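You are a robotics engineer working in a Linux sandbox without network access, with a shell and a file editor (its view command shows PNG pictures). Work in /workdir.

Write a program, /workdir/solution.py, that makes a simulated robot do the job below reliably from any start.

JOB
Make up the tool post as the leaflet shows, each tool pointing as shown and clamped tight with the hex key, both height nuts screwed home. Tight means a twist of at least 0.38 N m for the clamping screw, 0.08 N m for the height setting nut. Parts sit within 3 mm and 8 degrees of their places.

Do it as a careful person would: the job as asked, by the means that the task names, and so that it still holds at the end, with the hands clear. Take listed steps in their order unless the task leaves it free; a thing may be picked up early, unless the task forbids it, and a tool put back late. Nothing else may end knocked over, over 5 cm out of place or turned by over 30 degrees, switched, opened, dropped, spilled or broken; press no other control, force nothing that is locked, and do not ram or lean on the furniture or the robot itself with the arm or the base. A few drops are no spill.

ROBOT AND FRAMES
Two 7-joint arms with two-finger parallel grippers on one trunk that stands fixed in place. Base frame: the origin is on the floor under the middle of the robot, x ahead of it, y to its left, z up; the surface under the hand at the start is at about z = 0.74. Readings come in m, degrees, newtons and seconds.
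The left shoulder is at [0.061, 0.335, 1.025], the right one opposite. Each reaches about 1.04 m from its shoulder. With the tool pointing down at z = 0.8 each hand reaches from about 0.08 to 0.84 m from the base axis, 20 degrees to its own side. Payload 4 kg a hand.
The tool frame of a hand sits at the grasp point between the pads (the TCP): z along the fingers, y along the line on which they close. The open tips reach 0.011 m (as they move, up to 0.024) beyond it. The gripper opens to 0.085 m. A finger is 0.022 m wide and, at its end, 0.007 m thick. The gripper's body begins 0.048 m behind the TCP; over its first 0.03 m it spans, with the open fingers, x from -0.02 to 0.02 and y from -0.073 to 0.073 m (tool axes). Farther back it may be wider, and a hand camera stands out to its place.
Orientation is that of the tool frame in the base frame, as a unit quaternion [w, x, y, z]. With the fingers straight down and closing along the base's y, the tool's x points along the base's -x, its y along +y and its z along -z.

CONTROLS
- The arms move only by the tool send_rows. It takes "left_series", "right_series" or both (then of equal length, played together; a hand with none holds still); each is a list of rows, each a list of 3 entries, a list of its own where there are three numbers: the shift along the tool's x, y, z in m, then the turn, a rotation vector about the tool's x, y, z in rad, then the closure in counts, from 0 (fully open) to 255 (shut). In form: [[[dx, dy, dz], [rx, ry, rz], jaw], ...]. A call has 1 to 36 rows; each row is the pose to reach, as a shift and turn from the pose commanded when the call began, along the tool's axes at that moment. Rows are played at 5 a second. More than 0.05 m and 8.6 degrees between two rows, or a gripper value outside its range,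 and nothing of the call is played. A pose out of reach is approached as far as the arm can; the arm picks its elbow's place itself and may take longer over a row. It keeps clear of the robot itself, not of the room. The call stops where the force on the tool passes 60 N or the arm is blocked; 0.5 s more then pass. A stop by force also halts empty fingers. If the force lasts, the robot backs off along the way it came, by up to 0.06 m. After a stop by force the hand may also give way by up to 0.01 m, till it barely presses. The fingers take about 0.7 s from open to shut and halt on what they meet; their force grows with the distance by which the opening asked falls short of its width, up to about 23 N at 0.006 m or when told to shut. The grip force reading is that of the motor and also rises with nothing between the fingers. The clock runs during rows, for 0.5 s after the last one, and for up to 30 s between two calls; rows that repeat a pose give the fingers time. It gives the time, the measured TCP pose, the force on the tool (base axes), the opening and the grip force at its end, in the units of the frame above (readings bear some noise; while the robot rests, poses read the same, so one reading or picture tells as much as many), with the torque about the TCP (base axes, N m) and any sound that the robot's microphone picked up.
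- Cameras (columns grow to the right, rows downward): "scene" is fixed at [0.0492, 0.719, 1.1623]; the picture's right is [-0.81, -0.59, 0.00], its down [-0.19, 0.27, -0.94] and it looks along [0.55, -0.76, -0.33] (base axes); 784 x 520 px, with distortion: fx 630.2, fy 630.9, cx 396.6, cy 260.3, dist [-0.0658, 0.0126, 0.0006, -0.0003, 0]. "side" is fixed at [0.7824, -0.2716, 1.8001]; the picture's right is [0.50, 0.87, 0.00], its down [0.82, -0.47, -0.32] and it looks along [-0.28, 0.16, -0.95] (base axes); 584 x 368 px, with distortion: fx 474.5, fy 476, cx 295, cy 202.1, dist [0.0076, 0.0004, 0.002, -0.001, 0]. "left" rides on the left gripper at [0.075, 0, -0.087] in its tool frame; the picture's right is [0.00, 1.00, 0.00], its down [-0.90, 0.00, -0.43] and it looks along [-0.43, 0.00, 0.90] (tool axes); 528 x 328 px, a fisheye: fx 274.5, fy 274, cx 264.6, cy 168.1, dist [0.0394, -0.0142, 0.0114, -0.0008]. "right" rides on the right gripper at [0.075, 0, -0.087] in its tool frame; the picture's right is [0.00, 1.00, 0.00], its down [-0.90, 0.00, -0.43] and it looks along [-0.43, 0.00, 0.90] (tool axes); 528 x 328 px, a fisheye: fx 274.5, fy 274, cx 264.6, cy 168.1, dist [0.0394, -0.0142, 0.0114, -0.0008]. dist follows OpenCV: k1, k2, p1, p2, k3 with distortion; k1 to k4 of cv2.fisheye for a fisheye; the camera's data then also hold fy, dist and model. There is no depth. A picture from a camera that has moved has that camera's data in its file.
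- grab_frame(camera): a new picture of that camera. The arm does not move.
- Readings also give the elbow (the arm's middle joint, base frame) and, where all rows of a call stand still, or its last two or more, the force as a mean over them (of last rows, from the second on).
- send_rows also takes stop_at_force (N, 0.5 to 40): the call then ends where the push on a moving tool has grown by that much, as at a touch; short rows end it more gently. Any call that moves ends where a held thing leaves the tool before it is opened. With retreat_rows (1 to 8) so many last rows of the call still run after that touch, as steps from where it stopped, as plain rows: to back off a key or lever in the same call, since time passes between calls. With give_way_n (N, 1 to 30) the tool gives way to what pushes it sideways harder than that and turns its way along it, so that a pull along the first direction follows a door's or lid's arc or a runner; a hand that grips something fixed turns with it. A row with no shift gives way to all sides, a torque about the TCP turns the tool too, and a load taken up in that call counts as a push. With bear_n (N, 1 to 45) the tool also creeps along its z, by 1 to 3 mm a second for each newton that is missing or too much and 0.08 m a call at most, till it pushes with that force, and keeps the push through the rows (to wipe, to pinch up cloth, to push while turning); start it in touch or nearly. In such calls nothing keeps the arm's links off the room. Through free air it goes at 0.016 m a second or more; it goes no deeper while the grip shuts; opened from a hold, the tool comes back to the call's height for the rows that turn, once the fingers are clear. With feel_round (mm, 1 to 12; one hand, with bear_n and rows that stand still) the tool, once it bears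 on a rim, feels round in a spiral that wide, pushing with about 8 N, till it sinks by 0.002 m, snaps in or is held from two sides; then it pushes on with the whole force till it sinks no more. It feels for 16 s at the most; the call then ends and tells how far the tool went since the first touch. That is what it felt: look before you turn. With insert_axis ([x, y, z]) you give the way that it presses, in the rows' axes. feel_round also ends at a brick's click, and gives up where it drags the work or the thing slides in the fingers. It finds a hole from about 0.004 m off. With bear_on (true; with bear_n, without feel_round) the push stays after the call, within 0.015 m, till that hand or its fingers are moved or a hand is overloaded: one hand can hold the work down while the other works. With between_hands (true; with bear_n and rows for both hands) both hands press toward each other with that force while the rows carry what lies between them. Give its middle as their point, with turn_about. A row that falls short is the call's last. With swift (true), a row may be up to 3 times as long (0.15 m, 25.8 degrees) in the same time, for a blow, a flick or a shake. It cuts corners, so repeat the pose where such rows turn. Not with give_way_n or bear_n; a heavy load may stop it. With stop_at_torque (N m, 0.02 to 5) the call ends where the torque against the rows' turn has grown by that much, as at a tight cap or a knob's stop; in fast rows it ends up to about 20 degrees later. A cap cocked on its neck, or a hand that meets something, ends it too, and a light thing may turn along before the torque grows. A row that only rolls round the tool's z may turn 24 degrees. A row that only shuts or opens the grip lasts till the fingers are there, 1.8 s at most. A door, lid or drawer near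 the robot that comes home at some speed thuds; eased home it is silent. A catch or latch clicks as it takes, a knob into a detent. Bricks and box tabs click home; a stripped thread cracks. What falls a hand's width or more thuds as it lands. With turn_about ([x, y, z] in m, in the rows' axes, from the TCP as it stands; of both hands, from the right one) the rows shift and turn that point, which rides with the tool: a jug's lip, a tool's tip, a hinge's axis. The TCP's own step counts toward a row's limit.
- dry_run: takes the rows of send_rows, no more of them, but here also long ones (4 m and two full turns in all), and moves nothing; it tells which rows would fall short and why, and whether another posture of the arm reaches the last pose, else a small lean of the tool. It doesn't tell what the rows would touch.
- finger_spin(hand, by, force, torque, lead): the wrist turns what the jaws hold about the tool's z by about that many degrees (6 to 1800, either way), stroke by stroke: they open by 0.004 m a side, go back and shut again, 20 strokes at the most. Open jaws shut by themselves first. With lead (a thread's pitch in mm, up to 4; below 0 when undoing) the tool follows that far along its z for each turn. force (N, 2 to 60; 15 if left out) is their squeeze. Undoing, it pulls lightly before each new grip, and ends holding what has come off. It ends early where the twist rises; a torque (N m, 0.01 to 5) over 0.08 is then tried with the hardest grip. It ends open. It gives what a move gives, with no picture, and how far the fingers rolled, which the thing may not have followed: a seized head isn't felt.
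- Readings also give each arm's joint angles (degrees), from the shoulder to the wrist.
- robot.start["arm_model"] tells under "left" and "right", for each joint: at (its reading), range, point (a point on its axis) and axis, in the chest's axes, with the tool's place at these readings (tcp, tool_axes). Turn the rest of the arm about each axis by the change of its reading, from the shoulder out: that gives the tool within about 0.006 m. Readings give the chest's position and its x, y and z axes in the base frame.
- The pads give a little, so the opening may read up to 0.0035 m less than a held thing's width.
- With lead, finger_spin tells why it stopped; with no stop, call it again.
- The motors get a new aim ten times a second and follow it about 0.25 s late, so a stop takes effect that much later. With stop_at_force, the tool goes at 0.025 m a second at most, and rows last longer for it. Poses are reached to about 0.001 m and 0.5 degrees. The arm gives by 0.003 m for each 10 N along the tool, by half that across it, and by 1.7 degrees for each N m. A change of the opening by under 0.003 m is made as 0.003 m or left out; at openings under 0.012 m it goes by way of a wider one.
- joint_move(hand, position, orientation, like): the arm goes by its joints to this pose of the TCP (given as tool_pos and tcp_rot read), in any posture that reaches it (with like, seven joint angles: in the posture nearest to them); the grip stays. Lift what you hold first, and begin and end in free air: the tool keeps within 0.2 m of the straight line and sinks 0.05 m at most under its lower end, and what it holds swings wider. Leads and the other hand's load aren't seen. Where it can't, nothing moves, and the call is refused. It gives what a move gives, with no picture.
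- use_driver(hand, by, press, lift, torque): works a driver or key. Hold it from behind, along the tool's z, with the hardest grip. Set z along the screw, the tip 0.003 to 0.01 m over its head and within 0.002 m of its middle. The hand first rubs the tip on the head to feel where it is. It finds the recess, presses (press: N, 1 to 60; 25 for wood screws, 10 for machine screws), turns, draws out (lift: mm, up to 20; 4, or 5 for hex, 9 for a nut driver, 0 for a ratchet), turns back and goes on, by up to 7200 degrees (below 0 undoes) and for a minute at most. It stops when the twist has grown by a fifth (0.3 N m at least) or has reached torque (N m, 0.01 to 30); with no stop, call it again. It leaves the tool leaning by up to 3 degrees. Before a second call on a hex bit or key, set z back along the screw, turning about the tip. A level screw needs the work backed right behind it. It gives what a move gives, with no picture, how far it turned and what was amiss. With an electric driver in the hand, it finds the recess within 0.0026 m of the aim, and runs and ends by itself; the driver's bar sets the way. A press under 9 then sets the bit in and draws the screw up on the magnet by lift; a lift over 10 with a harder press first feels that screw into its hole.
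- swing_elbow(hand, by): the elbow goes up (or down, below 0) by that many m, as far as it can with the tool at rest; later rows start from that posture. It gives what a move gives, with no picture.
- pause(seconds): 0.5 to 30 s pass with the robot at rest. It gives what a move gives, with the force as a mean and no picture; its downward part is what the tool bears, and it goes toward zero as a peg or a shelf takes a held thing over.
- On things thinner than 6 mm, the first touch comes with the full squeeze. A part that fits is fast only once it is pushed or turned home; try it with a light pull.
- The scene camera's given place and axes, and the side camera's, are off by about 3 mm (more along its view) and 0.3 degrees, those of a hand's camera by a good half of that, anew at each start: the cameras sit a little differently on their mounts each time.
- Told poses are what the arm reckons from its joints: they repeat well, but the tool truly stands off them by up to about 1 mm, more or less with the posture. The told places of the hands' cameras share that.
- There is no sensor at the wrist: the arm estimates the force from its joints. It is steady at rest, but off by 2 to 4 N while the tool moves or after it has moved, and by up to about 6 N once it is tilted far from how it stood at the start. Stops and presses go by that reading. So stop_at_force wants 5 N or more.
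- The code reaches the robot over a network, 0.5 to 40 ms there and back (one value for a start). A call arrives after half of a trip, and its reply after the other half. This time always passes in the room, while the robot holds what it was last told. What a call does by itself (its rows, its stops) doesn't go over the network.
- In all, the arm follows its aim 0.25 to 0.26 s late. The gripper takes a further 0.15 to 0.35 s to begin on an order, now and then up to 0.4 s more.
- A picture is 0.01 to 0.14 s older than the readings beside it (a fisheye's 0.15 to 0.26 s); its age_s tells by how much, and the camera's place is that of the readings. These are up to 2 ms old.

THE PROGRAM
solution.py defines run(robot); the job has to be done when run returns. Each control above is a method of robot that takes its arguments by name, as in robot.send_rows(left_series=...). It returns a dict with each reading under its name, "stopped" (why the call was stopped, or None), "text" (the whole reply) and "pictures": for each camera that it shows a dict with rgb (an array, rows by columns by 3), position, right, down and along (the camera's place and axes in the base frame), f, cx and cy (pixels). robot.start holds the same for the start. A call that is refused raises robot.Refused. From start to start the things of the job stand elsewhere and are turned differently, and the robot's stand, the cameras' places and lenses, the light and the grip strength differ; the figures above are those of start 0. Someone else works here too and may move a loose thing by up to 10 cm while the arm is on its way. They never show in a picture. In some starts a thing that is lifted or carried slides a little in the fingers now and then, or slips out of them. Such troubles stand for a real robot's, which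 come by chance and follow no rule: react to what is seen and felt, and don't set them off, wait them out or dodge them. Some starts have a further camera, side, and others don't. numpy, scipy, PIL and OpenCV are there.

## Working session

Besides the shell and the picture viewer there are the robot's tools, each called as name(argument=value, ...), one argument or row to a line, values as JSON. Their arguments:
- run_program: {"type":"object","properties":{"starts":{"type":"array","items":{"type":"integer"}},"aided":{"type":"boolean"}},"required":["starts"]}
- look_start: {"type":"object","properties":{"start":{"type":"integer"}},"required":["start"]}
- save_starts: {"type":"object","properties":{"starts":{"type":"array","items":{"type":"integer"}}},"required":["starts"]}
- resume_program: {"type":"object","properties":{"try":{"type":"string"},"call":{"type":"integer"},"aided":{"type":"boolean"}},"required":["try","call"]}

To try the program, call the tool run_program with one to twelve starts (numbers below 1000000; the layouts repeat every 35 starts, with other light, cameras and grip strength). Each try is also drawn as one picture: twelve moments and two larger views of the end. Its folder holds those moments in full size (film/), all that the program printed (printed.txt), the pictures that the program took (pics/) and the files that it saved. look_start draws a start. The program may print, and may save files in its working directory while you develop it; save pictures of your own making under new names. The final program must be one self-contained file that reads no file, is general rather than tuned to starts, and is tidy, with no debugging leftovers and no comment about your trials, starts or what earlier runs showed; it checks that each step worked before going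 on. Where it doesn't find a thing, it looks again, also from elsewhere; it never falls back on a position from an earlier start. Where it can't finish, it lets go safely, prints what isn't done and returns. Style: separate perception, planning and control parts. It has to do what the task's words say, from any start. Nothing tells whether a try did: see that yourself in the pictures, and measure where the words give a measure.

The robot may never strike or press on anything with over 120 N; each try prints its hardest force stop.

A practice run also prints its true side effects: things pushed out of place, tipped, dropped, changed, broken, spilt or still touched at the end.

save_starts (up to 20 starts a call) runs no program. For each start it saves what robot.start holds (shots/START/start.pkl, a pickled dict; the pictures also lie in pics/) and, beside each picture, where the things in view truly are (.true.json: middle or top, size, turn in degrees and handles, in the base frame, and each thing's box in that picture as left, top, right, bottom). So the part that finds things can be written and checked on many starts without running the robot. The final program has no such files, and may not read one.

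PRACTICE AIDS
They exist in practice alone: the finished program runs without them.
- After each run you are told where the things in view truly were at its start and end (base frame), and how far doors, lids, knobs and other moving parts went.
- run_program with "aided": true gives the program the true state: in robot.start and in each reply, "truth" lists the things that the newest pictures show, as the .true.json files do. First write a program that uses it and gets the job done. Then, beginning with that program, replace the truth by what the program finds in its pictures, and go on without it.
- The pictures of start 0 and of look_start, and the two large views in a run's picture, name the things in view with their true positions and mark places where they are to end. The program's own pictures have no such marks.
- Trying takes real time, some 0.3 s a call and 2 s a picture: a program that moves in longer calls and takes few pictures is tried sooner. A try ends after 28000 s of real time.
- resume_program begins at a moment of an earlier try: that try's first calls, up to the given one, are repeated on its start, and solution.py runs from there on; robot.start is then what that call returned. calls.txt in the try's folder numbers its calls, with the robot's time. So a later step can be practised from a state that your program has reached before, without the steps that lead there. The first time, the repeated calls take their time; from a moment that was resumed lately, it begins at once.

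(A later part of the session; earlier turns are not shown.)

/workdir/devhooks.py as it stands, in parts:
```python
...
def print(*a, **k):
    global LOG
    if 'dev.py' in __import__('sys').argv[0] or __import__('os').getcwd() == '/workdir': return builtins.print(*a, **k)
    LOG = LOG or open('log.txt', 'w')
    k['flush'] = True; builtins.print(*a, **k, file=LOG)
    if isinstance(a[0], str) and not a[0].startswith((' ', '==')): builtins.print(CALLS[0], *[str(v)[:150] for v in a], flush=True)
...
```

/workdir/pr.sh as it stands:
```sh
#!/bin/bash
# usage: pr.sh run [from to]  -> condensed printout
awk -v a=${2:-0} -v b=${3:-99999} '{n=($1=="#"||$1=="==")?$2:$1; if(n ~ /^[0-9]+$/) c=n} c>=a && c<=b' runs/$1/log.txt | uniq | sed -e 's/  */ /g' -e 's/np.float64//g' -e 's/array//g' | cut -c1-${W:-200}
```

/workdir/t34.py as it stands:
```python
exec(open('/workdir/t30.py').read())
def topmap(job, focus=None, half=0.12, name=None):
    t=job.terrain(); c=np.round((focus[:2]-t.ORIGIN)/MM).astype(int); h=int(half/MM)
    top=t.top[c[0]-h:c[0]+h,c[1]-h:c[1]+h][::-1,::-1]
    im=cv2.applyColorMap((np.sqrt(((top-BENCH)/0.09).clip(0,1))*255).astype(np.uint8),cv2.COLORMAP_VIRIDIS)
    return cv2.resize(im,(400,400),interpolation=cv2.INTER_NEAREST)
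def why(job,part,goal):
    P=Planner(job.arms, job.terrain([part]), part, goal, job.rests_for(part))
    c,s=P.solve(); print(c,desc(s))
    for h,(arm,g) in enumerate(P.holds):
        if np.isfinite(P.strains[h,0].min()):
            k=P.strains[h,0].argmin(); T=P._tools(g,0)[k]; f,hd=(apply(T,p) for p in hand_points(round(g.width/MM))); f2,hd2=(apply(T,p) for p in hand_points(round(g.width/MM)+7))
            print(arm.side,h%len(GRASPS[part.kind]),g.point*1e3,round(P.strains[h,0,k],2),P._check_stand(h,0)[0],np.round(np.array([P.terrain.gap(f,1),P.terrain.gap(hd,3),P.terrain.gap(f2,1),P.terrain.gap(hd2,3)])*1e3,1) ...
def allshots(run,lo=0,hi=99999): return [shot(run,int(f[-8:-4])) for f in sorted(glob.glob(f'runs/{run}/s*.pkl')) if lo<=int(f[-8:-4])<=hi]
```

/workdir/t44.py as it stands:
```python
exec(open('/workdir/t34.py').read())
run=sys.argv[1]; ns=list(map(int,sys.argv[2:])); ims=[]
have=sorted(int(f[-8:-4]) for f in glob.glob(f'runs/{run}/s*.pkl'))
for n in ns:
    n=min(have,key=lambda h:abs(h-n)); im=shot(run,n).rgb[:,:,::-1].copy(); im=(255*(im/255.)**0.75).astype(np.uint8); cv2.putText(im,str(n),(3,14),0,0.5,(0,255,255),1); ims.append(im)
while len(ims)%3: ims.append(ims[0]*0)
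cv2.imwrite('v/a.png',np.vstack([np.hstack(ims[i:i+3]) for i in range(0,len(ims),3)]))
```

View /workdir/v/a.png

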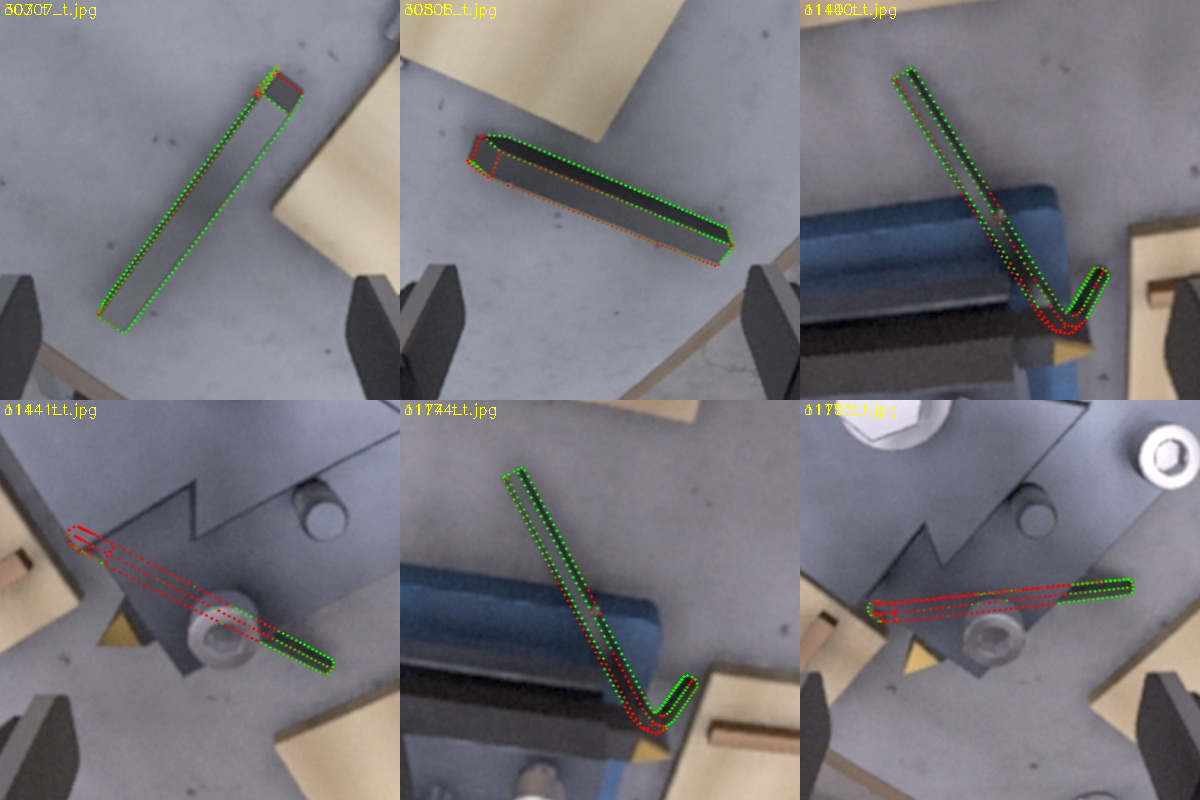

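```bash
cd /workdir; for r in runs/04[0-8]_start*; do [ -f $r/log.txt ] && grep -B3 -A4 "left the tool" $r/log.txt | grep -v "stops so far: [0-9]*'\]\|DRIFT" | awk -v r=${r#runs/} '/left the tool/{printf "%s | %s | ", r, substr(prev,1,46); s=$0; sub(/.*# /,"",s); gsub(/stopped in |the held thing left the tool|send_rows|\[|\]/,"",s); printf "%s | ", substr(s,1,50); want=1; next} want&&/found/{s=$0; gsub(/array|np.float64|[][()]/,"",s); print substr(s,1,70); want=0} /^--/{if(want)print ""; want=0} {prev=$0} END{if(want)print ""}'; done | cut -c1-210; grep -c . runs/04[0-8]_start*/log.txt | wc -l
```

```text
041_start1 |    162 plan plunger 3.01 place r g1 tilt0 | 164 269.2  'heard: thud', 'row 1 (right hand): '   |    184 found 'plunger', 535.34,  53.35, 747.45, 0.73 {} 
041_start1 |    201 plan plunger 3.01 place r g0 tilt0 | 203 326.1  'row 18 (right hand): ' 1.8 0.8 0.3 |    218 found  {'plunger': 1} 
041_start4 |    277 plan tool 1.19 place l g6 tilt0 | 278 437.7  'row 1 (left hand): '  0.5 -0.3  1.4 |    296 found 'tool', 755.1 , 328.66, 745.28, 0.71 {} 
041_start6 |    1035 shoved [-30.4   4.   10.8] [35.44 -5.2 | 1036 3008.9  'row 4 (left hand): '  0.2 -1.4  1.8 | 
047_start13 |   # 337 589.7 send_rows ['stopped in row 3 (ri | 338 590.8  'row 4 (right hand): ' -0.8 -0.3 -1.3 |    360 found  {'holder': 1} 
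047_start18 |    778 plan key 6.54 pass r g25 tilt25 @[ 0.56 | 779 2066.7  'row 15 (left hand): '  1.3 -1.4  0.4 |    798 found 'key', 506.76, 137.95, 749.17, 0.74 {} 
047_start8 |    1082 shoved [-24.7  -1.9   8.3] [46.55  5.4 | 1083 2737.9  'row 4 (right hand): ' -0.8  0.1  2.3 | 
048_start0 |    203 plan spindle 0.01 place r g3 tilt19 | 204 381.4  'heard: thud', 'row 2 (right hand): ' - |    223 found 'spindle',  426.68, -317.63,  749.6 , 0.59 {} 
048_start1 |    218 took 7.6 7.3 43.7  | 219 379.1  'row 9 (right hand): ' 1.9 1.5 0.4 |    240 found 'holder', 435.75, 130.13, 767.52, 0.71 {} 
048_start1 |    758 plan key 6.53 pass r g41 tilt45 @[ 0.56 | 759 2162.5  'row 8 (left hand): '  0.5  0.3 -0.1 |    779 found 'key', 520.31,   8.41, 743.1 , 0.87 {} 
048_start1 |    953 plan key 6.46 pass r g0 tilt25 @[ 0.45  | 955 2553.0  'heard: thud', 'row 3 (left hand): ' - |    976 found 'key',  526.67, -169.01,  742.52, 0.82 {} 
048_start10 |    187 plan plunger 3.08 place r g1 tilt0 | 189 347.1  'row 5 (right hand): ' -1.1  1.8  0.2 |    210 found 'key', 516.85,   8.83, 759.93, 0.75, 'plunger', 515.44,  
048_start10 |    298 plan spindle 0.08 place l g1 tilt0 | 299 555.0  'heard: thud', 'row 2 (left hand): '  0 |    318 found 'spindle', 671.86, 263.69, 758.33, 0.64 {} 
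048_start10 |    1229 shoved [-27.9  -1.1   4. ] [36.51  5.5 | 1230 3470.5  'row 4 (right hand): ' -1.5  0.6 -1.1 | 
048_start13 |   # 642 2212.7 finger_spin ['fingers rolled: 1 | 643 2213.9  'row 3 (right hand): '  2.3 -0.3 -0.8 | 
048_start19 |    692 took 11.5 13.0 28.6  | 693 1657.7  'stops so far: 3', 'row 11 (right hand | 
048_start19 |   # 766 2003.7 finger_spin ['stops so far: 3', | 767 2004.8  'stops so far: 3', 'row 1 (left hand): | 
048_start19 |    1113 key grip 5.9 [0.3 0.3 1. ]  | 1116 2818.8  'stops so far: 3', 'row 7 (left hand) | 
048_start19 |    1165 hover [-0.12  0.59  0.53] 0.6 TRUE [   | 1167 2915.3  'stops so far: 3', 'row 1 (right hand | 
048_start4 |    285 plan tool 1.19 place l g6 tilt0 | 287 524.4  'row 5 (left hand): ' -1.1 -0.8  0.  |    306 found 'tool', 743.31, 296.92, 747.12, 0.75 {} 
048_start4 |   # 513 1174.7 finger_spin ['fingers rolled: 9 | 514 1175.8  'row 3 (left hand): ' -0.5 -1.2 -0.3 | 
36
```

```bash
cd /workdir; cat src/27_relief.py; sed -n 1,140p src/12_shapes.py
```

```text
class Relief:
    """What several views from above tell together, on a grid over the bench.

    `edges` holds for each storey the level edges on which the views agree (directions as double angles), `tint` their
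    mean tint, and `busy` how much they disagree at the height of the bench and the boards: there something stands.
    """

    CELL, STOREY, SPAN = 1.25 * MM, 3 * MM, 260

    def __init__(self, views, bench, low, high, storeys=29):
        self.bench, self.origin = bench, np.array([low[0], low[1], bench])
        size = np.ceil((np.array(high[:2]) - low[:2]) / self.CELL).astype(int)
        edges, weights = np.zeros((storeys, *size, 2), np.float32), np.full((storeys, *size), 0.05, np.float32)
        self.tint = np.zeros((storeys, *(size + 1) // 2, 2), np.float32)    # on every other cell
        moments = {floor: np.zeros((*size, 4), np.float32) for floor in (0, round(BOARD_TOP * MM / self.STOREY))}
        for view in (v for v in views if v.eye[2] > bench + 0.13):
            lines, tint, weight, detail = self._from_above(view)
            for storey in range(storeys):
                self._add(edges[storey], lines, view, storey)
                self._add(self.tint[storey], tint, view, storey, 2)
                self._add(weights[storey], weight, view, storey)
            for storey, total in moments.items():
                self._add(total, detail, view, storey)
        edges /= weights[..., None]
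        self.tint /= weights[:, ::2, ::2, None]
        del weights
        self.edges = edges.view(np.complex64)[..., 0]
        self.soft = np.empty_like(self.edges)
        for storey, layer in enumerate(edges):
            self.soft[storey] = cv2.GaussianBlur(layer, (0, 0), 1.0).view(np.complex64)[..., 0]
        spreads = [cv2.blur((second - first ** 2 / (w + 1e-6)) / (w - ww / (w + 1e-6) + 0.05), (9, 9))
                   for w, first, second, ww in (np.moveaxis(m, -1, 0) for m in moments.values())]
        self.busy = np.sqrt(np.minimum(*spreads).clip(0))

    def _add(self, total, sheet, view, storey, stride=1):
        scale = (view.eye[2] - self.bench - storey * self.STOREY) / self.SPAN / self.CELL / stride
        offset = (view.eye - self.origin)[:2] / self.CELL / stride - scale * self.SPAN
        (x0, y0), (x1, y1) = np.clip([offset, offset + 2 * scale * self.SPAN], 0, total.shape[:2]).astype(int)
        if x1 > x0 and y1 > y0:
            matrix = np.array([[scale, 0, offset[1] - y0], [0, scale, offset[0] - x0]])
            total[x0:x1, y0:y1] += cv2.warpAffine(sheet, matrix, (y1 - y0, x1 - x0))

    def _from_above(self, view):
        """The picture as if taken straight down, as weighted edges, weighted tint, the weight, and fine detail."""
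        rays = grid_points(*[(-self.SPAN, self.SPAN + 1)] * 2, 1, -self.SPAN) / self.SPAN
        points = view.eye + rays * (view.eye[2] - self.bench)
        pixels, some = view.project(points), points[5::10, 5::10]
        covered = view.hidden(some.reshape(-1, 3)).reshape(some.shape[:2]).astype(np.uint8)
        free = view.contains(pixels) & (cv2.resize(cv2.dilate(covered, np.ones((3, 3))), pixels.shape[:2]) == 0)
        flat, tint = view.sample(view.smooth, pixels), view.sample(view.tint, pixels)
        fresh = free * view.sample(view.fresh, pixels)
        gx, gy = (cv2.Sobel(flat, cv2.CV_32F, *order, scale=0.25) for order in ((0, 1), (1, 0)))
        double = -((gx + 1j * gy) ** 2).sum(2) / (flat.mean(2) + 20)
        peak = cv2.dilate(abs(double), np.ones((5, 5)))
        double *= fresh * abs(double) / (peak + 1e-6) / (peak + 8 * view.faint ** 2)
        steep = (-unit(rays)[..., 2] ** 3).astype(np.float32)
        weight = free * steep ** 2
        lines = np.dstack([double.real, double.imag]) * weight[..., None]
        lines = cv2.GaussianBlur(lines, (0, 0), 0.8) - cv2.GaussianBlur(lines, (0, 0), 3)    # soft shadows drop out
        shades = cv2.GaussianBlur(tint * weight[..., None], (0, 0), 1.3)
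        fresh = cv2.erode(fresh, np.ones((3, 3)))
        fine, broad = (cv2.GaussianBlur(tint[..., 0] * fresh, (0, 0), s) / (cv2.GaussianBlur(fresh, (0, 0), s) + 1e-4)
                       for s in (1.0, 4.5))
        detail, w = fine - broad, fresh * steep
        return lines, shades, weight, np.dstack([w, w * detail, w * detail ** 2, w * w])

    def cells(self, heights, tints, busy, reach=7):
        """Points of the bench above which there is such a tint at one of the heights, and something stands near."""
        fits = np.any([in_range(self.tint[round(h * MM / self.STOREY)], tints) for h in heights], 0)
        index = 2 * np.argwhere(fits & (cv2.dilate(self.busy, np.ones((reach, reach))) > busy)[::2, ::2])
        return self.origin + np.c_[index * self.CELL, np.zeros(len(index))]

    def busy_at(self, cells):
        return self.busy.take(self._steps(cells - self.origin))

    def front_edge(self, before):
        """The x of the bench's front edge: the longest line across the grid before that x."""
        lines = self.edges[0, :round((before - self.origin[0]) / self.CELL)].real.mean(1)
        return self.origin[0] + self.CELL * np.argmin(lines)

    def _steps(self, points):
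        _, nx, ny = self.edges.shape
        return np.round(points / [self.CELL, self.CELL, self.STOREY]).astype(int) @ [ny, 1, nx * ny]

    def scan(self, sketch, T, cells):
        """The score of a sketch, at the pose T moved to each of the cells."""
        points, directions = sketch.at(T)
        index = self._steps(cells - self.origin)[:, None] + self._steps(points)
        return (self.soft.take(index, mode='clip') @ directions).real

    def climb(self, sketch, T, shift_mm, turn_degrees):
        """The best pose near T, by an ever narrower random search, and its score."""
        random = np.random.default_rng(0)
        for width in np.geomspace(1, 0.15, 6):
            draws = random.normal(size=(160, 6)) * width * np.r_[np.array(shift_mm) * MM, np.radians(turn_degrees)]
            draws[0] = 0
            middle = apply(T, sketch.middle)
            poses = np.tile(T, (len(draws), 1, 1))
            poses[:, :3, :3] = Rotation.from_rotvec(draws[:, 3:]).as_matrix() @ T[:3, :3]
            poses[:, :3, 3] = middle + draws[:, :3] - poses[:, :3, :3] @ sketch.middle
            points, directions = sketch.at(poses)
            points[..., 2] = points[..., 2].clip(self.bench)
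            field = self.soft if width > 0.4 else self.edges
            scores = (field.take(self._steps(points - self.origin), mode='clip') * directions).sum(1).real
            T = poses[scores.argmax()]
        return T, scores.max()


def in_range(tint, tints):
    (darkest, brightest), (coldest, warmest) = tints
    return (darkest < tint[..., 0]) & (tint[..., 0] < brightest) & (coldest < tint[..., 1]) & (tint[..., 1] < warmest)


class Sketch:
    """The level edges of a shape as they are seen from above, in one of the ways it can lie."""

    def __init__(self, shape, rotation, most=90, below=np.inf):
        eyes = [(Z + lean * level(a)) @ rotation + shape.middle for a, lean in ((0, 0), *((a, 0.3) for a in (45, 135, 225, 315)))]
        walls = []
        for solid in (s for s in shape.solids if isinstance(s, Round)):
            outline = solid.outline(eyes[0], shape.step)
            inward = (solid.middle - outline) * [1, 1, 0]
            walls += [outline, outline + 0.6 * inward + 0.92 * solid.radius * unit(rotation[2] * [1, 1, 0])]    # the gleam
        points = np.vstack([shape.edge_points, *walls])
        tangents = np.vstack([shape.edge_tangents, np.tile(Z, (len(points) - len(shape.edge_points), 1))])
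        weights = np.mean([~shape.hides(points, eye) for eye in eyes], 0) * (1 - (tangents @ rotation[2]) ** 2)
        keep = np.flatnonzero((weights > 0.25) & (points @ rotation[2] < below))
        keep = keep[np.linspace(0, len(keep) - 1, min(most, len(keep))).astype(int)]
        self.points, self.tangents, self.weights = points[keep], tangents[keep], weights[keep] / weights[keep].sum()
        self.middle = shape.middle

    def at(self, T):
        back = np.swapaxes(T[..., :3, :3], -1, -2)
        tangents = self.tangents @ back
        doubles = np.exp(-2j * np.arctan2(tangents[..., 1], tangents[..., 0])) * self.weights
        return self.points @ back + T[..., None, :3, 3], doubles.astype(np.complex64)


def resting(shape, rotation, floor):
    """The pose of a shape so turned, with its middle over the origin and its lowest corner at the floor."""
    return pose(np.r_[-(rotation @ shape.middle)[:2], floor - (shape.corners @ rotation[2]).min()], rotation)


class Stance:
    """A way to lie, up to the yaw: flat on one of some floors, or leaning at about such a slant."""

    def __init__(self, pitch=0, roll=0, period=360, floors=(0, BOARD_TOP), leaning=False):
        self.rotation, self.period = rot(Y, pitch) @ rot(X, roll), period
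        self.floors, self.leaning = np.array(floors) * MM, leaning
        self.shift_mm, self.turn_degrees = ((2, 2, 2), (6, 6, 4)) if leaning else ((2, 2, 0.4), (0.5, 0.5, 4))


@functools.cache
def sketch_of(shape, stance):
    return Sketch(shape, stance.rotation, below=0.08 if shape is LEAFLET else np.inf)


def search(relief, shape, stance, cells, most, yaws=range(360), possible=lambda T: True):
    """The likeliest poses of a shape in a stance above the cells, with their scores."""
    sketch = sketch_of(shape, stance)
    size = np.linalg.norm((sketch.points - shape.middle) @ stance.rotation[:2].T, axis=1).max()
    yaws = yaws[:stance.period:max(1, round(math.degrees(3.5 * MM / size)))]
    found = []
    for floor in stance.floors:
        poses = [resting(shape, rot(Z, yaw) @ stance.rotation, floor) for yaw in yaws]
        scores = np.array([relief.scan(sketch, T, cells) for T in poses])
        for _ in range(most):
            i, k = np.unravel_index(scores.argmax(), scores.shape)
            if scores[i, k] > 0.015:
                T, score = relief.climb(sketch, shifted(poses[i], cells[k]), stance.shift_mm, stance.turn_degrees)
                found += [(T, score)] * bool(possible(T))
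            scores[np.ix_(abs(wrap(np.array(yaws) - yaws[i])) < 40, np.linalg.norm(cells - cells[k], axis=1) < 0.0035)] = 0
    return sorted(found, key=lambda item: -item[1])[:most]
BOTH = (1, -1)
BLOCK_TOP, HOLDER_HEIGHT, BOARD_TOP = 76, 37.5, 9

# The block: x runs along the tools, the dovetails are at +y and -y, z = 0 is the bench.
BLOCK = Shape('block', [
    prism([(a * x, b * y) for a in BOTH for b in BOTH for x, y in ((60, 80), (55, 85))], 0, 14),
    box(-37.7, 37.7, -69.8, 69.8, 14, 30), box(-41.9, 41.9, -41.9, 41.9, 30, BLOCK_TOP), hexagon(14.8, BLOCK_TOP, 83),
    *[prism([(-16.4, s * 41.9), (16.4, s * 41.9), (22.5, s * 50.9), (-22.5, s * 50.9)], 30, BLOCK_TOP) for s in BOTH]],
    [*[Round(15, 56, BLOCK_TOP, 0, s * 21) for s in BOTH],
     *[box(-8.3, 8.3, s * 30, s * 50.9, 45.7, 62.3) for s in BOTH]], step=3, skin_step=4)

# The holder: the groove is at -x, the slot for the tool at +x.
STUD_X, HOLE_X, HOLE_Y, SLOT_FLOOR = -4, 8.5, 26, 8.7
HOLDER = Shape('holder', [
    box(-8.4, 0, -42, 42, 0, HOLDER_HEIGHT), box(0, 17.5, -42, 42, 0, SLOT_FLOOR),
    box(0, 17.5, -42, 42, 23.7, HOLDER_HEIGHT), Round(7.3, HOLDER_HEIGHT, 55, STUD_X),
    *[prism([(-17.5, s * 17.6), (-8.4, s * 23.5), (-8.4, s * 42), (-17.5, s * 42)], 0, HOLDER_HEIGHT) for s in BOTH]],
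    [Round(8.5, 30, HOLDER_HEIGHT, HOLE_X, s * HOLE_Y) for s in BOTH], step=2)

# The tool: its point is at +x, with the gold insert on top.
TOOL = Shape('tool', [box(-54, 43.7, -5.9, 5.9, 0, 12), prism([(43.7, -5.9), (43.7, 5.9), (52.5, 0)], 0, 12),
                      prism([(43.7, -4.9), (43.7, 4.9), (54, 0)], 12, 13)], step=2, middle=(0, 0, 6))
TOOL_ENDS = Shape('ends', TOOL.solids, [box(-51.5, 36, -9, 9, -3, 16)], step=1.2, middle=(0, 0, 6))    # outside its holder
TOOL_TIPS = Shape('tips', TOOL.solids, [box(-50, 41, -9, 9, -3, 16)], step=1.2, middle=(0, 0, 6))
INSERT = np.array([(x, side * 0.45 * (54 - x), 13) for x in (45.5, 47.5, 49.5, 51.5) for side in (0, 1, -1)]) * MM
PLUNGER = Shape('plunger', [box(-9.9, 9.9, -7.9, 7.9, 0, 15.9)])
PLUNGER_FACE = np.array([(-9.9, y, z) for y in (-3, 0, 3) for z in (5, 8, 11)]) * MM
SPINDLE = Shape('spindle', [Round(13.9, 0.4, 28), Round(21.4, 28, 31.6), hexagon(13.9, 31.6, 43.7)])
SPINDLE_TOP = Shape('top', [hexagon(13.9, 43.5, 43.7)], step=0.8)
SCREW = Shape('screw', [Round(7, 0.3, 20), Round(12.7, 20, 28)], [Round(6.6, 24, 28)], step=1.2)
SCREW_TOP = Shape('top', [Round(12.9, 27.9, 28)], step=0.8)
NUT = Shape('nut', [Round(29.5, 0, 4), Round(15.3, 4, 19.2), Round(21.8, 19.2, 31)], [Round(9.4, 0, 31)])


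def hex_bar(*stations):
    """Pieces of a hexagonal bar that lies in the x-z plane, through stations (x, z, its direction there)."""
    rings = [[(x - r * math.sin(math.radians(a)), y, z + r * math.cos(math.radians(a))) for r, y in polygon(6, 6.9)]
             for x, z, a in stations]
    return [Solid(a + b) for a, b in zip(rings, rings[1:])]


# The hex key: the long arm runs up z from its tip, the short arm along +x.
KEY = Shape('key', hex_bar((0, 0, 90), (0, 82.3, 90), (1.3, 87, 60), (4.7, 90.4, 30), (9.4, 91.7, 0), (32.7, 91.7, 0)),
            step=2, skin_step=2.5, middle=(0, 0, 55))
REST = Shape('rest', [box(-65, 65, -35, 35, 0, 8), *[box(x - 4, x + 4, -30, 30, 8, 16) for x in (-42.3, 42.3)]],
             step=3, skin_step=4)

SOCKETS = ((-50, 24, 39, 15), (5, 16.5, 31, 8.4), (55, 16.5, 31, 8.4))    # y, diameter, top, bore
SOCKET_X, SOCKET_FLOOR = -25, 11


def board_shape(side):
    cradles = [box(x - 4, x + 4, side * (20 + y0), side * (20 + y1), z0, z1) for x in (30, 90)
               for y0, y1, z0, z1 in ((-11.3, 11.3, BOARD_TOP, 16), (-11.3, -6.5, 16, 19.5), (6.5, 11.3, 16, 19.5))]
    return Shape('board', [box(-115, 115, -85, 85, 0, BOARD_TOP), *cradles,
                           *[Round(d, BOARD_TOP, top, SOCKET_X, side * y) for y, d, top, _ in SOCKETS]],
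                 [Round(bore, BOARD_TOP, top, SOCKET_X, side * y) for y, _, top, bore in SOCKETS], step=3, skin_step=4)


BOARDS = {side: board_shape(side) for side in BOTH}
SLABS = (REST, *BOARDS.values())

# The leaflet stands on its lower edge and leans back, towards +x.
LEAFLET_UP = rot(Y, 32) @ Z
LEAFLET = Shape('leaflet', [Solid([up * LEAFLET_UP + y * Y + back * X
                                   for up in (0, 305) for y in (-215, 215) for back in (0, 1.5)])], step=6, skin_step=8,
                middle=(0, 0, 0))
LEAFLET_STAND = Shape('stand', [Solid([(x, y, z) for y in (-170, 170) for x, z in ((5, 0), (170, 0), (90, 130))])],
                      step=20, skin_step=8)


def tip_reach(width):
    """How far the finger tips stand beyond the TCP at an opening (both in millimetres)."""
    return math.sqrt(57.5 ** 2 - (width / 2 - 5.5) ** 2) - 33


def pad_solids(width):
    tip = tip_reach(width)
    return [box(-11, 11, s * width / 2, s * (width / 2 + 7), tip - 37.5, tip) for s in BOTH]


@functools.cache
def hand_shape(width):
    """The gripper, its camera and the wrist in the tool frame, at an opening in whole millimetres."""
    h, tip = width / 2, tip_reach(width)
    backs = [box(-8, 8, s * (h + 7), s * (h + 13), tip - 37.5, tip - 6) for s in BOTH]
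    links = [Solid([(a * x, s * y, z) for a in BOTH for x, y, z in (
        (15, h, tip - 36), (15, h + 15, tip - 34), (15, h + 36, tip - 39), (19, 69 + h / 7, -62),
        (20, 69 + h / 7, -92), (20, 6, -62), (20, 6, -92))]) for s in BOTH]
    return Shape('hand', [*pad_solids(width), *backs, *links, box(-20, 20, -40, 40, -104, -46), Round(80, -150, -102),
                          box(-58, -30, -22, 22, -121, -82), box(36, 97, -16, 16, -126, -82),
                          box(30, 82, -48, 48, -175, -142), Round(96, -350, -150)], step=50, skin_step=10)


@functools.cache
def finger_screen(width):
    """The fingers, a little enlarged, as they stand in their camera's way."""
    h, tip = width / 2, tip_reach(width)
    return Shape('fingers', [solid for s in BOTH for solid in (
        box(-12, 12, s * (h + 0.3), s * (h + 15), tip - 38, tip + 1),
        Solid([(a * x, s * y, z) for a in BOTH for x, y, z in (
            (16, h - 1, tip - 34), (16, h + 16, tip - 31), (17, h + 39, tip - 37), (21, 78, -62), (21, 5, -62))]))],
        step=50, skin_step=50)
```

```bash
cd /workdir; W=230 ./pr.sh 048_start13 600 800 | grep -v "DRIFT\|block \[" | sed 's/fingers rolled/rolled/; s/finger_spin/FS/' | head -70; echo; W=230 ./pr.sh 048_start19 740 800 | grep -v "DRIFT\|block \[\|\['stops so far: 3'\]"| head -30
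```

```text
 603 inspect screw [-0.65 1.03 0.88] 0.54 TRUE [-0.44 0.16 -1.83] yaw 32.0 91 tilt 81 82.0 
 603 plan screw 0.94 pick r g4 tilt45 | place r g4 tilt37
 607 hover [-0.59 -0.31 -0.01] 0.68 TRUE [ 0.04 0.48 -1.82] yaw 32.0 91 tilt 81 82.0 
 609 took 12.7 13.0 29.8 
 611 gauge [-0. 0.4 -0.04] [0.02 0.19 0.02] 0.77 TRUE [-0.16 -0.11 -1.29] yaw 30.0 88 tilt 80 81.9 
 611 plan screw 0.02 place r g4 tilt37
 615 gauge [0.3 0.72 0.28] [-0.01 -0.02 -0.01] 0.82 TRUE [-0.97 0.48 -0.12] yaw -106.0 -90 tilt 2 0.2 
 # 617 1863.2 send_rows ['stopped in row 4 (right hand): force'] [1.9 1.2 0.8]
 617 insert [-24.66 -68.09 68.16] 9.66 
 # 618 1869.8 send_rows ['the right tool went since the first touch: [-0.0025, 0.004, -0.0088]', 'stopped in row 10 (right hand): it sank and bears again, or is held from two sides'] [1.6 0.6 1. ]
 618 felt [-27.79 -63.86 59.18] 0.68 
 # 625 1946.8 FS ['rolled: 990.0', 'strokes: 6'] [1. 1.3 0.7]
 # 626 2018.1 FS ['rolled: 900.0', 'strokes: 6'] [-0.2 -0.3 -0.8]
 # 627 2089.1 FS ['rolled: 900.0', 'strokes: 6'] [1.6 0.6 0.8]
 # 628 2160.2 FS ['rolled: 900.0', 'strokes: 6'] [2.2 0.7 0.5]
 # 633 2170.8 send_rows ['stopped in row 7 (right hand): force'] [3.8 1.4 1.9]
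 # 634 2172.5 send_rows ['stopped in row 3 (right hand): force'] [3.3 1.2 1.9]
 634 height 3.78 [3.3 1.2 1.9] 
 # 640 2183.1 send_rows ['stopped in row 6 (right hand): force'] [ 0.9 -1.1 1.6]
 # 641 2184.7 send_rows ['stopped in row 2 (right hand): force'] [ 1. -1.1 2.6]
 # 642 2212.7 FS ['rolled: 1.0', 'strokes: 1', 'stopped: the grip shut on nothing'] [ 2.2 -0.1 0.2]
 # 643 2213.9 send_rows ['stopped in row 3 (right hand): the held thing left the tool'] [ 2.3 -0.3 -0.8]
 # 646 2219.0 send_rows ['stopped in row 5 (right hand): force'] [1.5 0. 0.4]
 # 647 2220.7 send_rows ['stopped in row 4 (right hand): force'] [ 1.4 -0.4 0.7]
 647 height 8.98 [ 1.4 -0.4 0.7] 
 # 654 2292.0 FS ['rolled: 930.0', 'strokes: 6'] [1.9 0.7 0.1]
 # 655 2363.6 FS ['rolled: 900.0', 'strokes: 6'] [ 1.6 1.4 -0.5]
 # 656 2419.8 FS ['rolled: 540.0', 'strokes: 4', 'stopped: the grip shut on nothing'] [1.7 1. 0. ]
 # 660 2426.3 send_rows ['stopped in row 5 (right hand): force'] [0.1 0.1 1.1]
 # 661 2428.0 send_rows ['stopped in row 4 (right hand): force'] [1.1 0.5 1. ]
 661 height 8.78 [1.1 0.5 1. ] 
 # 667 2437.7 FS ['rolled: 0.0', 'strokes: 0', 'stopped: the jaws are shut, and hold nothing'] [2. 0.2 1.2]
 # 671 2444.4 send_rows ['stopped in row 6 (right hand): force'] [2.4 0.6 1.6]
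 # 672 2446.0 send_rows ['stopped in row 4 (right hand): force'] [2. 0.4 0.9]
 672 height 8.98 [2. 0.4 0.9] 
fit the near right screw: the screw did not run down its thread
== 674 fit the near right screw 1 t 2447.1 wall 2864 cpu 148
 # 677 2452.6 send_rows ['stopped in row 6 (right hand): force'] [1.9 1. 2.2]
 # 678 2454.3 send_rows ['stopped in row 4 (right hand): force'] [2. 1.4 2. ]
 678 height 8.88 [2. 1.4 2. ] 
 # 684 2464.3 FS ['rolled: 0.0', 'strokes: 0', 'stopped: the jaws are shut, and hold nothing'] [1.5 0.1 0.3]
 # 688 2471.0 send_rows ['stopped in row 6 (right hand): force'] [0.9 1.1 0.9]
 # 689 2472.7 send_rows ['stopped in row 4 (right hand): force'] [1.1 0.8 0.8]
 689 height 8.78 [1.1 0.8 0.8] 
 # 695 2482.3 FS ['rolled: 0.0', 'strokes: 0', 'stopped: the jaws are shut, and hold nothing'] [ 0. -0.8 0.6]
 # 699 2488.7 send_rows ['stopped in row 6 (right hand): force'] [1.7 0.7 1.9]
 # 700 2490.4 send_rows ['stopped in row 5 (right hand): force'] [2. 0.3 2.4]
 700 height 8.78 [2. 0.3 2.4] 
 # 706 2500.4 FS ['rolled: 0.0', 'strokes: 0', 'stopped: the jaws are shut, and hold nothing'] [2.1 1.4 1.6]
 # 710 2506.7 send_rows ['stopped in row 6 (right hand): force'] [ 1.8 -0.1 0.9]
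 # 711 2508.4 send_rows ['stopped in row 4 (right hand): force'] [1.1 0.8 0.5]
 711 height 8.88 [1.1 0.8 0.5] 
fit the near right screw: the screw did not run down its thread
== 713 fit the near right screw 2 t 2509.4 wall 2926 cpu 150
 # 716 2514.7 send_rows ['stopped in row 6 (right hand): force'] [ 1.2 -0.1 1. ]
 # 717 2516.4 send_rows ['stopped in row 4 (right hand): force'] [ 1.6 -0.4 1.2]
 717 height 8.88 [ 1.6 -0.4 1.2] 
 # 723 2526.0 FS ['rolled: 0.0', 'strokes: 0', 'stopped: the jaws are shut, and hold nothing'] [2.2 0.8 1.6]
 # 727 2532.3 send_rows ['stopped in row 6 (right hand): force'] [1.5 0.5 1.4]
 # 728 2533.9 send_rows ['stopped in row 4 (right hand): force'] [1.8 1.1 1.7]
 728 height 8.98 [1.8 1.1 1.7] 
 # 734 2603.9 FS ['rolled: 661.0', 'strokes: 4'] [1.9 1.6 0.1]
 # 735 2672.5 FS ['rolled: 620.0', 'strokes: 5', 'stopped: the grip shut on nothing'] [ 1.8 -0.4 1.5]
 # 739 2679.6 send_rows ['stopped in row 7 (right hand): force'] [1.3 0.1 1.6]
 # 740 2681.2 send_rows ['stopped in row 3 (right hand): force'] [1.1 0. 1.4]
 740 height 3.78 [1.1 0. 1.4] 
 # 746 2750.2 FS ['rolled: 870.0', 'strokes: 6'] [2. 0.5 0. ]
 # 747 2825.8 FS ['rolled: 390.0', 'strokes: 7'] [1.4 2.8 0.7]
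 # 748 2902.3 FS ['rolled: 542.0', 'strokes: 10'] [ 1.3 1.9 -0.1]
 # 749 2967.5 FS ['rolled: 660.0', 'strokes: 8'] [1.6 2.4 0.8]

 741 inspect screw [-0.17 -1.04 0.02] 0.46 TRUE [ 0.45 0.39 -1.86] yaw -120.0 -63 tilt 81 82.0 
 741 plan screw 0.94 pick r g4 tilt44 | place r g4 tilt36
 745 hover [ 0.63 -0.12 0.08] 0.45 TRUE [-0.04 0.56 -1.93] yaw -120.0 -63 tilt 81 81.9 
 747 took 12.9 13.0 29.0 
 749 gauge [0.27 0.99 0.03] [-0.04 0.21 -0.03] 0.78 TRUE [-0.36 0.67 -2.26] yaw -123.0 -63 tilt 80 81.7 
 749 plan screw 0.01 place r g4 tilt36
 753 gauge [-0.39 0.08 -0.09] [-0.01 -0.14 -0. ] 0.77 TRUE [-1.02 1. 0.5 ] yaw -106.0 -90 tilt 2 0.2 
 755 insert [ 26.18 -68.7 58.7 ] 0.2 
 # 764 1869.5 finger_spin ['stops so far: 3', 'fingers rolled: 810.0', 'strokes: 6'] [0.3 1.4 0.1]
 # 765 1940.8 finger_spin ['stops so far: 3', 'fingers rolled: 900.0', 'strokes: 6'] [ 0.9 0.8 -0.5]
 # 766 2003.7 finger_spin ['stops so far: 3', 'fingers rolled: 504.0', 'strokes: 5', 'stopped: the grip shut on nothing'] [0.7 1.3 0.7]
 # 767 2004.8 send_rows ['stops so far: 3', 'stopped in row 1 (left hand): the held thing left the tool'] [ 0.2 1.4 -0.6]
 # 771 2011.6 send_rows ['stops so far: 3', 'stopped in row 7 (left hand): force'] [-0.1 0.8 2.2]
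 772 height 0.41 [-1.3 2.3 8.1] 
== 774 fit the near right screw 0 t 2014.2 wall 2465 cpu 221
 774 plan screw inf 
 784 inspect screw [-0.14 -0.45 -0.92] 0.51 TRUE [-0.15 2.07 1.28] yaw -55.0 7 tilt 109 107.0 
 784 plan screw inf 
 789 pushed True [-26. -45.03 0. ] [-26.76 -45.48 -8.12] 
fit the near right screw: a screw is not where it should be
== 791 fit the near right screw 1 t 2054.7 wall 2498 cpu 225
```

```bash
cd /workdir; W=230 ./pr.sh 048_start4 495 590 | grep -v "DRIFT\|block \[" | head -30; echo; W=200 ./pr.sh 048_start19 270 520 | grep -v "DRIFT\|block \[\|\['stops so far: .'\]"| head -80
```

```text
 # 498 967.1 finger_spin ['fingers rolled: 790.0', 'strokes: 5'] [ 0.1 -1.8 0.4]
 # 499 1038.4 finger_spin ['fingers rolled: 900.0', 'strokes: 6'] [-0.4 0.5 -0.4]
 # 500 1064.6 finger_spin ['fingers rolled: 60.0', 'strokes: 2', 'stopped: the grip shut on nothing'] [ 0.6 0.7 -0.8]
 # 504 1071.2 send_rows ['stopped in row 7 (left hand): force'] [ 1.1 -0.2 -0.1]
 # 505 1072.7 send_rows ['stopped in row 3 (left hand): force'] [ 1. -1.1 0.1]
 505 height 2.01 [ 1. -1.1 0.1] 
 # 512 1153.6 finger_spin ['fingers rolled: 688.0', 'strokes: 9'] [ 0. -1.7 -0.5]
 # 513 1174.7 finger_spin ['fingers rolled: 9.0', 'strokes: 2', 'stopped: the grip shut on nothing'] [1.5 0.4 0.6]
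 # 514 1175.8 send_rows ['stopped in row 3 (left hand): the held thing left the tool'] [-0.5 -1.2 -0.3]
 517 height 0.31 [-2.1 0.3 6.2] 
== 519 fit the far left screw 0 t 1181.9 wall 1753 cpu 137
 519 plan screw 0.31 pick l g1 tilt0 | place l g1 tilt0
 526 inspect screw [-0.96 0.13 0.05] 0.81 TRUE [ 0.56 -0.03 0.16] yaw -90.0 0 tilt 0 0.0 
 526 plan screw 0.31 pick l g1 tilt0 | place l g1 tilt0
 529 hover [ 0.13 -0.14 -0.01] 0.82 TRUE [0.43 0.11 0.17] yaw -90.0 20 tilt 0 0.0 
 531 took 12.9 13.0 35.4 
 533 gauge [-0.02 -0.09 0.01] [-0.04 0. -0. ] 0.66 TRUE [0.58 0.02 0.18] yaw -90.0 20 tilt 0 0.0 
 533 plan screw 0.03 place l g1 tilt0
 537 gauge [-0.53 0.05 -0.14] [0.29 0.03 0. ] 0.71 TRUE [0.7 0.33 0.23] yaw -110.0 0 tilt 0 0.3 
 539 insert [25.71 68.75 60. ] 1.5 
 # 541 1277.2 finger_spin ['fingers rolled: 910.0', 'strokes: 6'] [0.7 0.1 0.2]
 # 542 1348.9 finger_spin ['fingers rolled: 900.0', 'strokes: 6'] [ 0.1 -0.9 0.8]
 # 543 1404.4 finger_spin ['fingers rolled: 367.0', 'strokes: 6', 'stopped: it turns too hard, or the strokes slip, at about 0.30 N m'] [ 0.1 -0.6 -0.4]
 # 548 1412.4 send_rows ['stopped in row 7 (left hand): force'] [-0.9 -0.6 1.3]
 549 height 0.25 [-2. 0.1 7.2] 
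== 551 fit the far right screw 0 t 1414.7 wall 1941 cpu 141
 551 plan screw 11.88 pick r g23 tilt29 | put r g23 tilt0 @[ 0.65 -0.39 0.74] | pick r g5 tilt45 | place r g5 tilt37
 561 inspect screw [-0.06 -0.03 -0.29] 0.47 TRUE [-0.24 0.02 -1.83] yaw -179.0 62 tilt 81 82.0 
 561 plan screw inf 
 566 pushed False [ 13.46 -50.23 0. ] [ 13.38 -48.03 -0.02] 

 271 examine [ 0.42 -0.22 -0. ] 0.72 TRUE [-0.68 0.85 -0.09] yaw -151.0 -90 tilt 0 0.8 
 271 turn -4.14 0.64 
 278 square 0 14.0 
== 282 fit the left holder 0 t 509.1 wall 1228 cpu 126
 282 plan holder 0.02 pick l g1 tilt0 | place l g1 tilt0
 289 inspect holder [0.56 0.8 0.05] 0.65 TRUE [-0.57 0.22 0.5 ] yaw 0.0 0 tilt 0 0.1 
 289 plan holder 0.02 pick l g1 tilt0 | place l g1 tilt0
 293 hover [0.15 0.17 0.07] 0.65 TRUE [-0.73 0.12 0.46] yaw 0.0 0 tilt 0 0.2 
 295 took 7.7 7.3 29.2 
 297 gauge [ 0.13 -0.6 0.06] [-0.03 -0.36 -0.17] 0.68 TRUE [-1.03 -0.6 0.69] yaw 0.0 0 tilt 0 0.2 
 297 plan holder 0.01 place l g1 tilt0
 301 slid? 0.61 0.61 
 301 gauge [ 0.18 -0.12 -0.01] [0.53 0.03 0.31] 0.61 TRUE [ 0.42 -0.46 -0.04] yaw 90.0 90 tilt 0 0.6 
 303 insert [-0.27 60.26 36.53] 0.23 
 309 height 0.64 [-2. 2.1 7.6] 
== 311 fit the right holder 0 t 562.1 wall 1275 cpu 130
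 311 plan holder inf 
 320 inspect holder [-0.04 0.5 0.24] 0.64 TRUE [-0.72 2.65 3.7 ] yaw 52.0 52 tilt 11 11.1 
 320 plan holder inf 
 325 pushed True [ 0. 52. 0.] [ 6.8 51.54 -12.74] 
fit the right holder: a holder is not where it should be
== 327 fit the right holder 1 t 595.0 wall 1303 cpu 133
 345 found [('holder', ([809.83, -59.02, 774.75]), (0.63))] {'screw': 1} 
 345 plan holder inf 
 352 inspect holder [-0.63 0.08 0.13] 0.67 TRUE [-0.24 2.51 3.13] yaw 52.0 52 tilt 11 10.4 
 352 plan holder inf 
 357 pushed True [ 0. 52. 0.] [ 5.44 51.96 -12.73] 
fit the right holder: a holder is not where it should be
== 359 fit the right holder 2 t 664.1 wall 1362 cpu 141
 377 found [('holder', ([809.54, -58.62, 774.57]), (0.65))] {'screw': 1} 
 377 plan holder inf 
 384 inspect holder [-0.47 0.14 0.17] 0.69 TRUE [-1.13 2.03 3.25] yaw 52.0 52 tilt 11 10.2 
 384 plan holder 6.44 pick l g5 tilt25 | put l g5 tilt18 @[ 0.55 -0.04 0.74] | pick l g0 tilt0 | place l g0 tilt0
 390 hover [-0.2 1.24 -0.28] 0.59 TRUE [-0.62 0.79 3.5 ] yaw 52.0 52 tilt 11 10.3 
 392 took 7.7 7.3 28.7 
 # 393 732.4 send_rows ['stops so far: 1', 'stopped in row 11 (left hand): the arm was blocked'] [-1.1 0. -0.6]
 394 slid? 0.64 0.67 
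 394 gauge [ 0.39 -0.91 0.14] [0.27 0.46 0.51] 0.64 TRUE [-0.29 0.5 2.06] yaw 52.0 52 tilt 10 9.1 
 394 plan holder 5.12 put l g5 tilt18 @[ 0.55 -0.04 0.74] | pick l g0 tilt0 | place l g0 tilt0
 # 395 735.8 send_rows ['stops so far: 2', 'stopped in row 2 (left hand): the arm was blocked'] [-4. 3.4 -0.6]
fit the right holder: the hand met something on its way
== 396 fit the right holder 3 t 735.8 wall 1427 cpu 149
 396 plan holder 5.12 put l g5 tilt18 @[ 0.55 -0.04 0.74] | pick l g0 tilt0 | place l g0 tilt0
 # 397 738.3 send_rows ['stops so far: 3', 'stopped in row 2 (left hand): the arm was blocked'] [-2.3 -1.9 -5.2]
fit the right holder: the hand met something on its way
== 398 fit the right holder 4 t 738.3 wall 1430 cpu 149
 398 plan holder 0.01 place l g5 tilt18
 402 slid? 0.28 0.28 
 402 gauge [0.44 0.55 0.19] [-0.47 0.17 0.21] 0.28 TRUE [ 0.63 -2.6 0.54] yaw 16.0 30 tilt 3 0.0 
 456 gone key [520.2 73.02 759.14] 
 456 gone holder [662. 484. 767.5] 
 456 found [('holder', ([662.98, 482.84, 767.98]), (0.69)), ('key', ([522.31, 72.37, 759.26]), (0.81)), ('screw', ([ 695.24, -244.49, 750.98]), (0.56))] {} 
 456 plan holder 0.13 pick l g0 tilt0 | place l g0 tilt0
 464 inspect holder [-0.12 -0.16 -0.44] 0.66 TRUE [-0.86 -0.68 0.48] yaw 17.0 16 tilt 0 0.0 
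 464 plan holder 0.12 pick l g0 tilt0 | place l g0 tilt0
 468 hover [-0.01 -0.67 0.05] 0.63 TRUE [-0.76 -0.1 0.45] yaw 17.0 17 tilt 0 0.1 
 470 took 7.7 7.3 28.6 
 472 gauge [ 0.03 -0.03 -0.03] [0.1 0.47 0.05] 0.66 TRUE [-0.51 0.39 0.1 ] yaw 17.0 17 tilt 0 0.6 
 472 plan holder 0.11 place l g0 tilt0
 476 slid? 0.62 0.62 
 476 gauge [-0.1 -0.54 0.05] [ 0.17 -0.8 -0.26] 0.62 TRUE [ 0.09 -0.24 0.19] yaw -90.0 -90 tilt 1 0.7 
 478 insert [ -0.21 -60.2 36.33] 0.03 
 484 height 0.53 [-2.7 2.4 8.4] 
== 486 fit the left tool 0 t 896.4 wall 1581 cpu 176
 486 plan tool inf 
 494 inspect tool [ 0.09 0.03 -0.65] 0.67 TRUE [ 0.05 0.15 -0.53] yaw 2.0 -88 tilt 0 0.1 
 494 plan tool inf 
 499 pushed True [-26. -45.03 0. ] [-24.25 -44.18 -2.3 ] 
fit the left tool: a tool is not where it should be
== 501 fit the left tool 1 t 924.6 wall 1605 cpu 179
 520 found [('tool', ([553.36, 260.92, 746.4 ]), (0.85))] {} 
 520 plan tool 2.93 pick l g5 tilt0 | place l g5 tilt0
```

```bash
cd /workdir; W=230 ./pr.sh 048_start13 612 800 | grep "DRIFT\|block \[\|height\|FS\|finger_spin" | cut -c1-170 | tail -42 | head -60; ls runs/048_start13/o06[1-9]*.jpg runs/048_start13/o07[0-6]*.jpg
```

```text
 # 642 2212.7 finger_spin ['fingers rolled: 1.0', 'strokes: 1', 'stopped: the grip shut on nothing'] [ 2.2 -0.1 0.2]
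 647 height 8.98 [ 1.4 -0.4 0.7] 
 652 block [-0.05 0. 0. ] 0.71 
 # 654 2292.0 finger_spin ['fingers rolled: 930.0', 'strokes: 6'] [1.9 0.7 0.1]
 # 655 2363.6 finger_spin ['fingers rolled: 900.0', 'strokes: 6'] [ 1.6 1.4 -0.5]
 # 656 2419.8 finger_spin ['fingers rolled: 540.0', 'strokes: 4', 'stopped: the grip shut on nothing'] [1.7 1. 0. ]
 661 height 8.78 [1.1 0.5 1. ] 
 665 block [ 0.03 0.2 -0. ] 0.77 
 # 667 2437.7 finger_spin ['fingers rolled: 0.0', 'strokes: 0', 'stopped: the jaws are shut, and hold nothing'] [2. 0.2 1.2]
 672 height 8.98 [2. 0.4 0.9] 
 674 DRIFT near right screw [ 0.9 -2.4 7.9 0. ]
 678 height 8.88 [2. 1.4 2. ] 
 682 block [ 0.06 0.01 -0. ] 0.76 
 # 684 2464.3 finger_spin ['fingers rolled: 0.0', 'strokes: 0', 'stopped: the jaws are shut, and hold nothing'] [1.5 0.1 0.3]
 689 height 8.78 [1.1 0.8 0.8] 
 693 block [ 0.07 -0.33 -0. ] 0.76 
 # 695 2482.3 finger_spin ['fingers rolled: 0.0', 'strokes: 0', 'stopped: the jaws are shut, and hold nothing'] [ 0. -0.8 0.6]
 700 height 8.78 [2. 0.3 2.4] 
 704 block [-0.12 0.34 -0. ] 0.77 
 # 706 2500.4 finger_spin ['fingers rolled: 0.0', 'strokes: 0', 'stopped: the jaws are shut, and hold nothing'] [2.1 1.4 1.6]
 711 height 8.88 [1.1 0.8 0.5] 
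 713 DRIFT near right screw [ 1.9 -2.4 7.9 0. ]
 717 height 8.88 [ 1.6 -0.4 1.2] 
 721 block [-0.1 -0.26 -0. ] 0.76 
 # 723 2526.0 finger_spin ['fingers rolled: 0.0', 'strokes: 0', 'stopped: the jaws are shut, and hold nothing'] [2.2 0.8 1.6]
 728 height 8.98 [1.8 1.1 1.7] 
 732 block [-0.1 0.11 -0. ] 0.75 
 # 734 2603.9 finger_spin ['fingers rolled: 661.0', 'strokes: 4'] [1.9 1.6 0.1]
 # 735 2672.5 finger_spin ['fingers rolled: 620.0', 'strokes: 5', 'stopped: the grip shut on nothing'] [ 1.8 -0.4 1.5]
 740 height 3.78 [1.1 0. 1.4] 
 744 block [ 0.4 -0.23 0. ] 0.73 
 # 746 2750.2 finger_spin ['fingers rolled: 870.0', 'strokes: 6'] [2. 0.5 0. ]
 # 747 2825.8 finger_spin ['fingers rolled: 390.0', 'strokes: 7'] [1.4 2.8 0.7]
 # 748 2902.3 finger_spin ['fingers rolled: 542.0', 'strokes: 10'] [ 1.3 1.9 -0.1]
 # 749 2967.5 finger_spin ['fingers rolled: 660.0', 'strokes: 8'] [1.6 2.4 0.8]
 754 height 0.48 [-0.6 0.3 7.4] 
 756 DRIFT near right screw [ 0.1 0.6 -0.1 0. ]
 761 height 0.68 [1.3 1.3 2. ] 
 766 block [-0.12 0.05 0. ] 0.7 
 # 768 3049.5 finger_spin ['fingers rolled: 307.0', 'strokes: 7', 'stopped: it turns too hard, or the strokes slip, at about 0.27 N m'] [ 1.8 1.6 -0.7]
 774 height 0.58 [1.9 1.2 2.4] 
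 776 DRIFT left tool [0.7 0.7 0.5 0. ]; far right screw [-0.4 0.3 -0.2 0. ]; near left screw [ 0.8 0.7 -0.1 0. ]
runs/048_start13/o0611_gauge.jpg
runs/048_start13/o0615_block.jpg
runs/048_start13/o0615_gauge.jpg
runs/048_start13/o0623_block.jpg
runs/048_start13/o0639_block.jpg
runs/048_start13/o0652_block.jpg
runs/048_start13/o0665_block.jpg
runs/048_start13/o0682_block.jpg
runs/048_start13/o0693_block.jpg
runs/048_start13/o0704_block.jpg
runs/048_start13/o0721_block.jpg
runs/048_start13/o0732_block.jpg
runs/048_start13/o0744_block.jpg
runs/048_start13/o0766_block.jpg
```

```bash
cd /workdir; python3 t44.py 048_start13 615 623 639 652 665 682 732 744; python3 -c "
import cv2; print(cv2.imread('/workdir/v/a.png').shape)"
```

```text
(984, 1584, 3)
```

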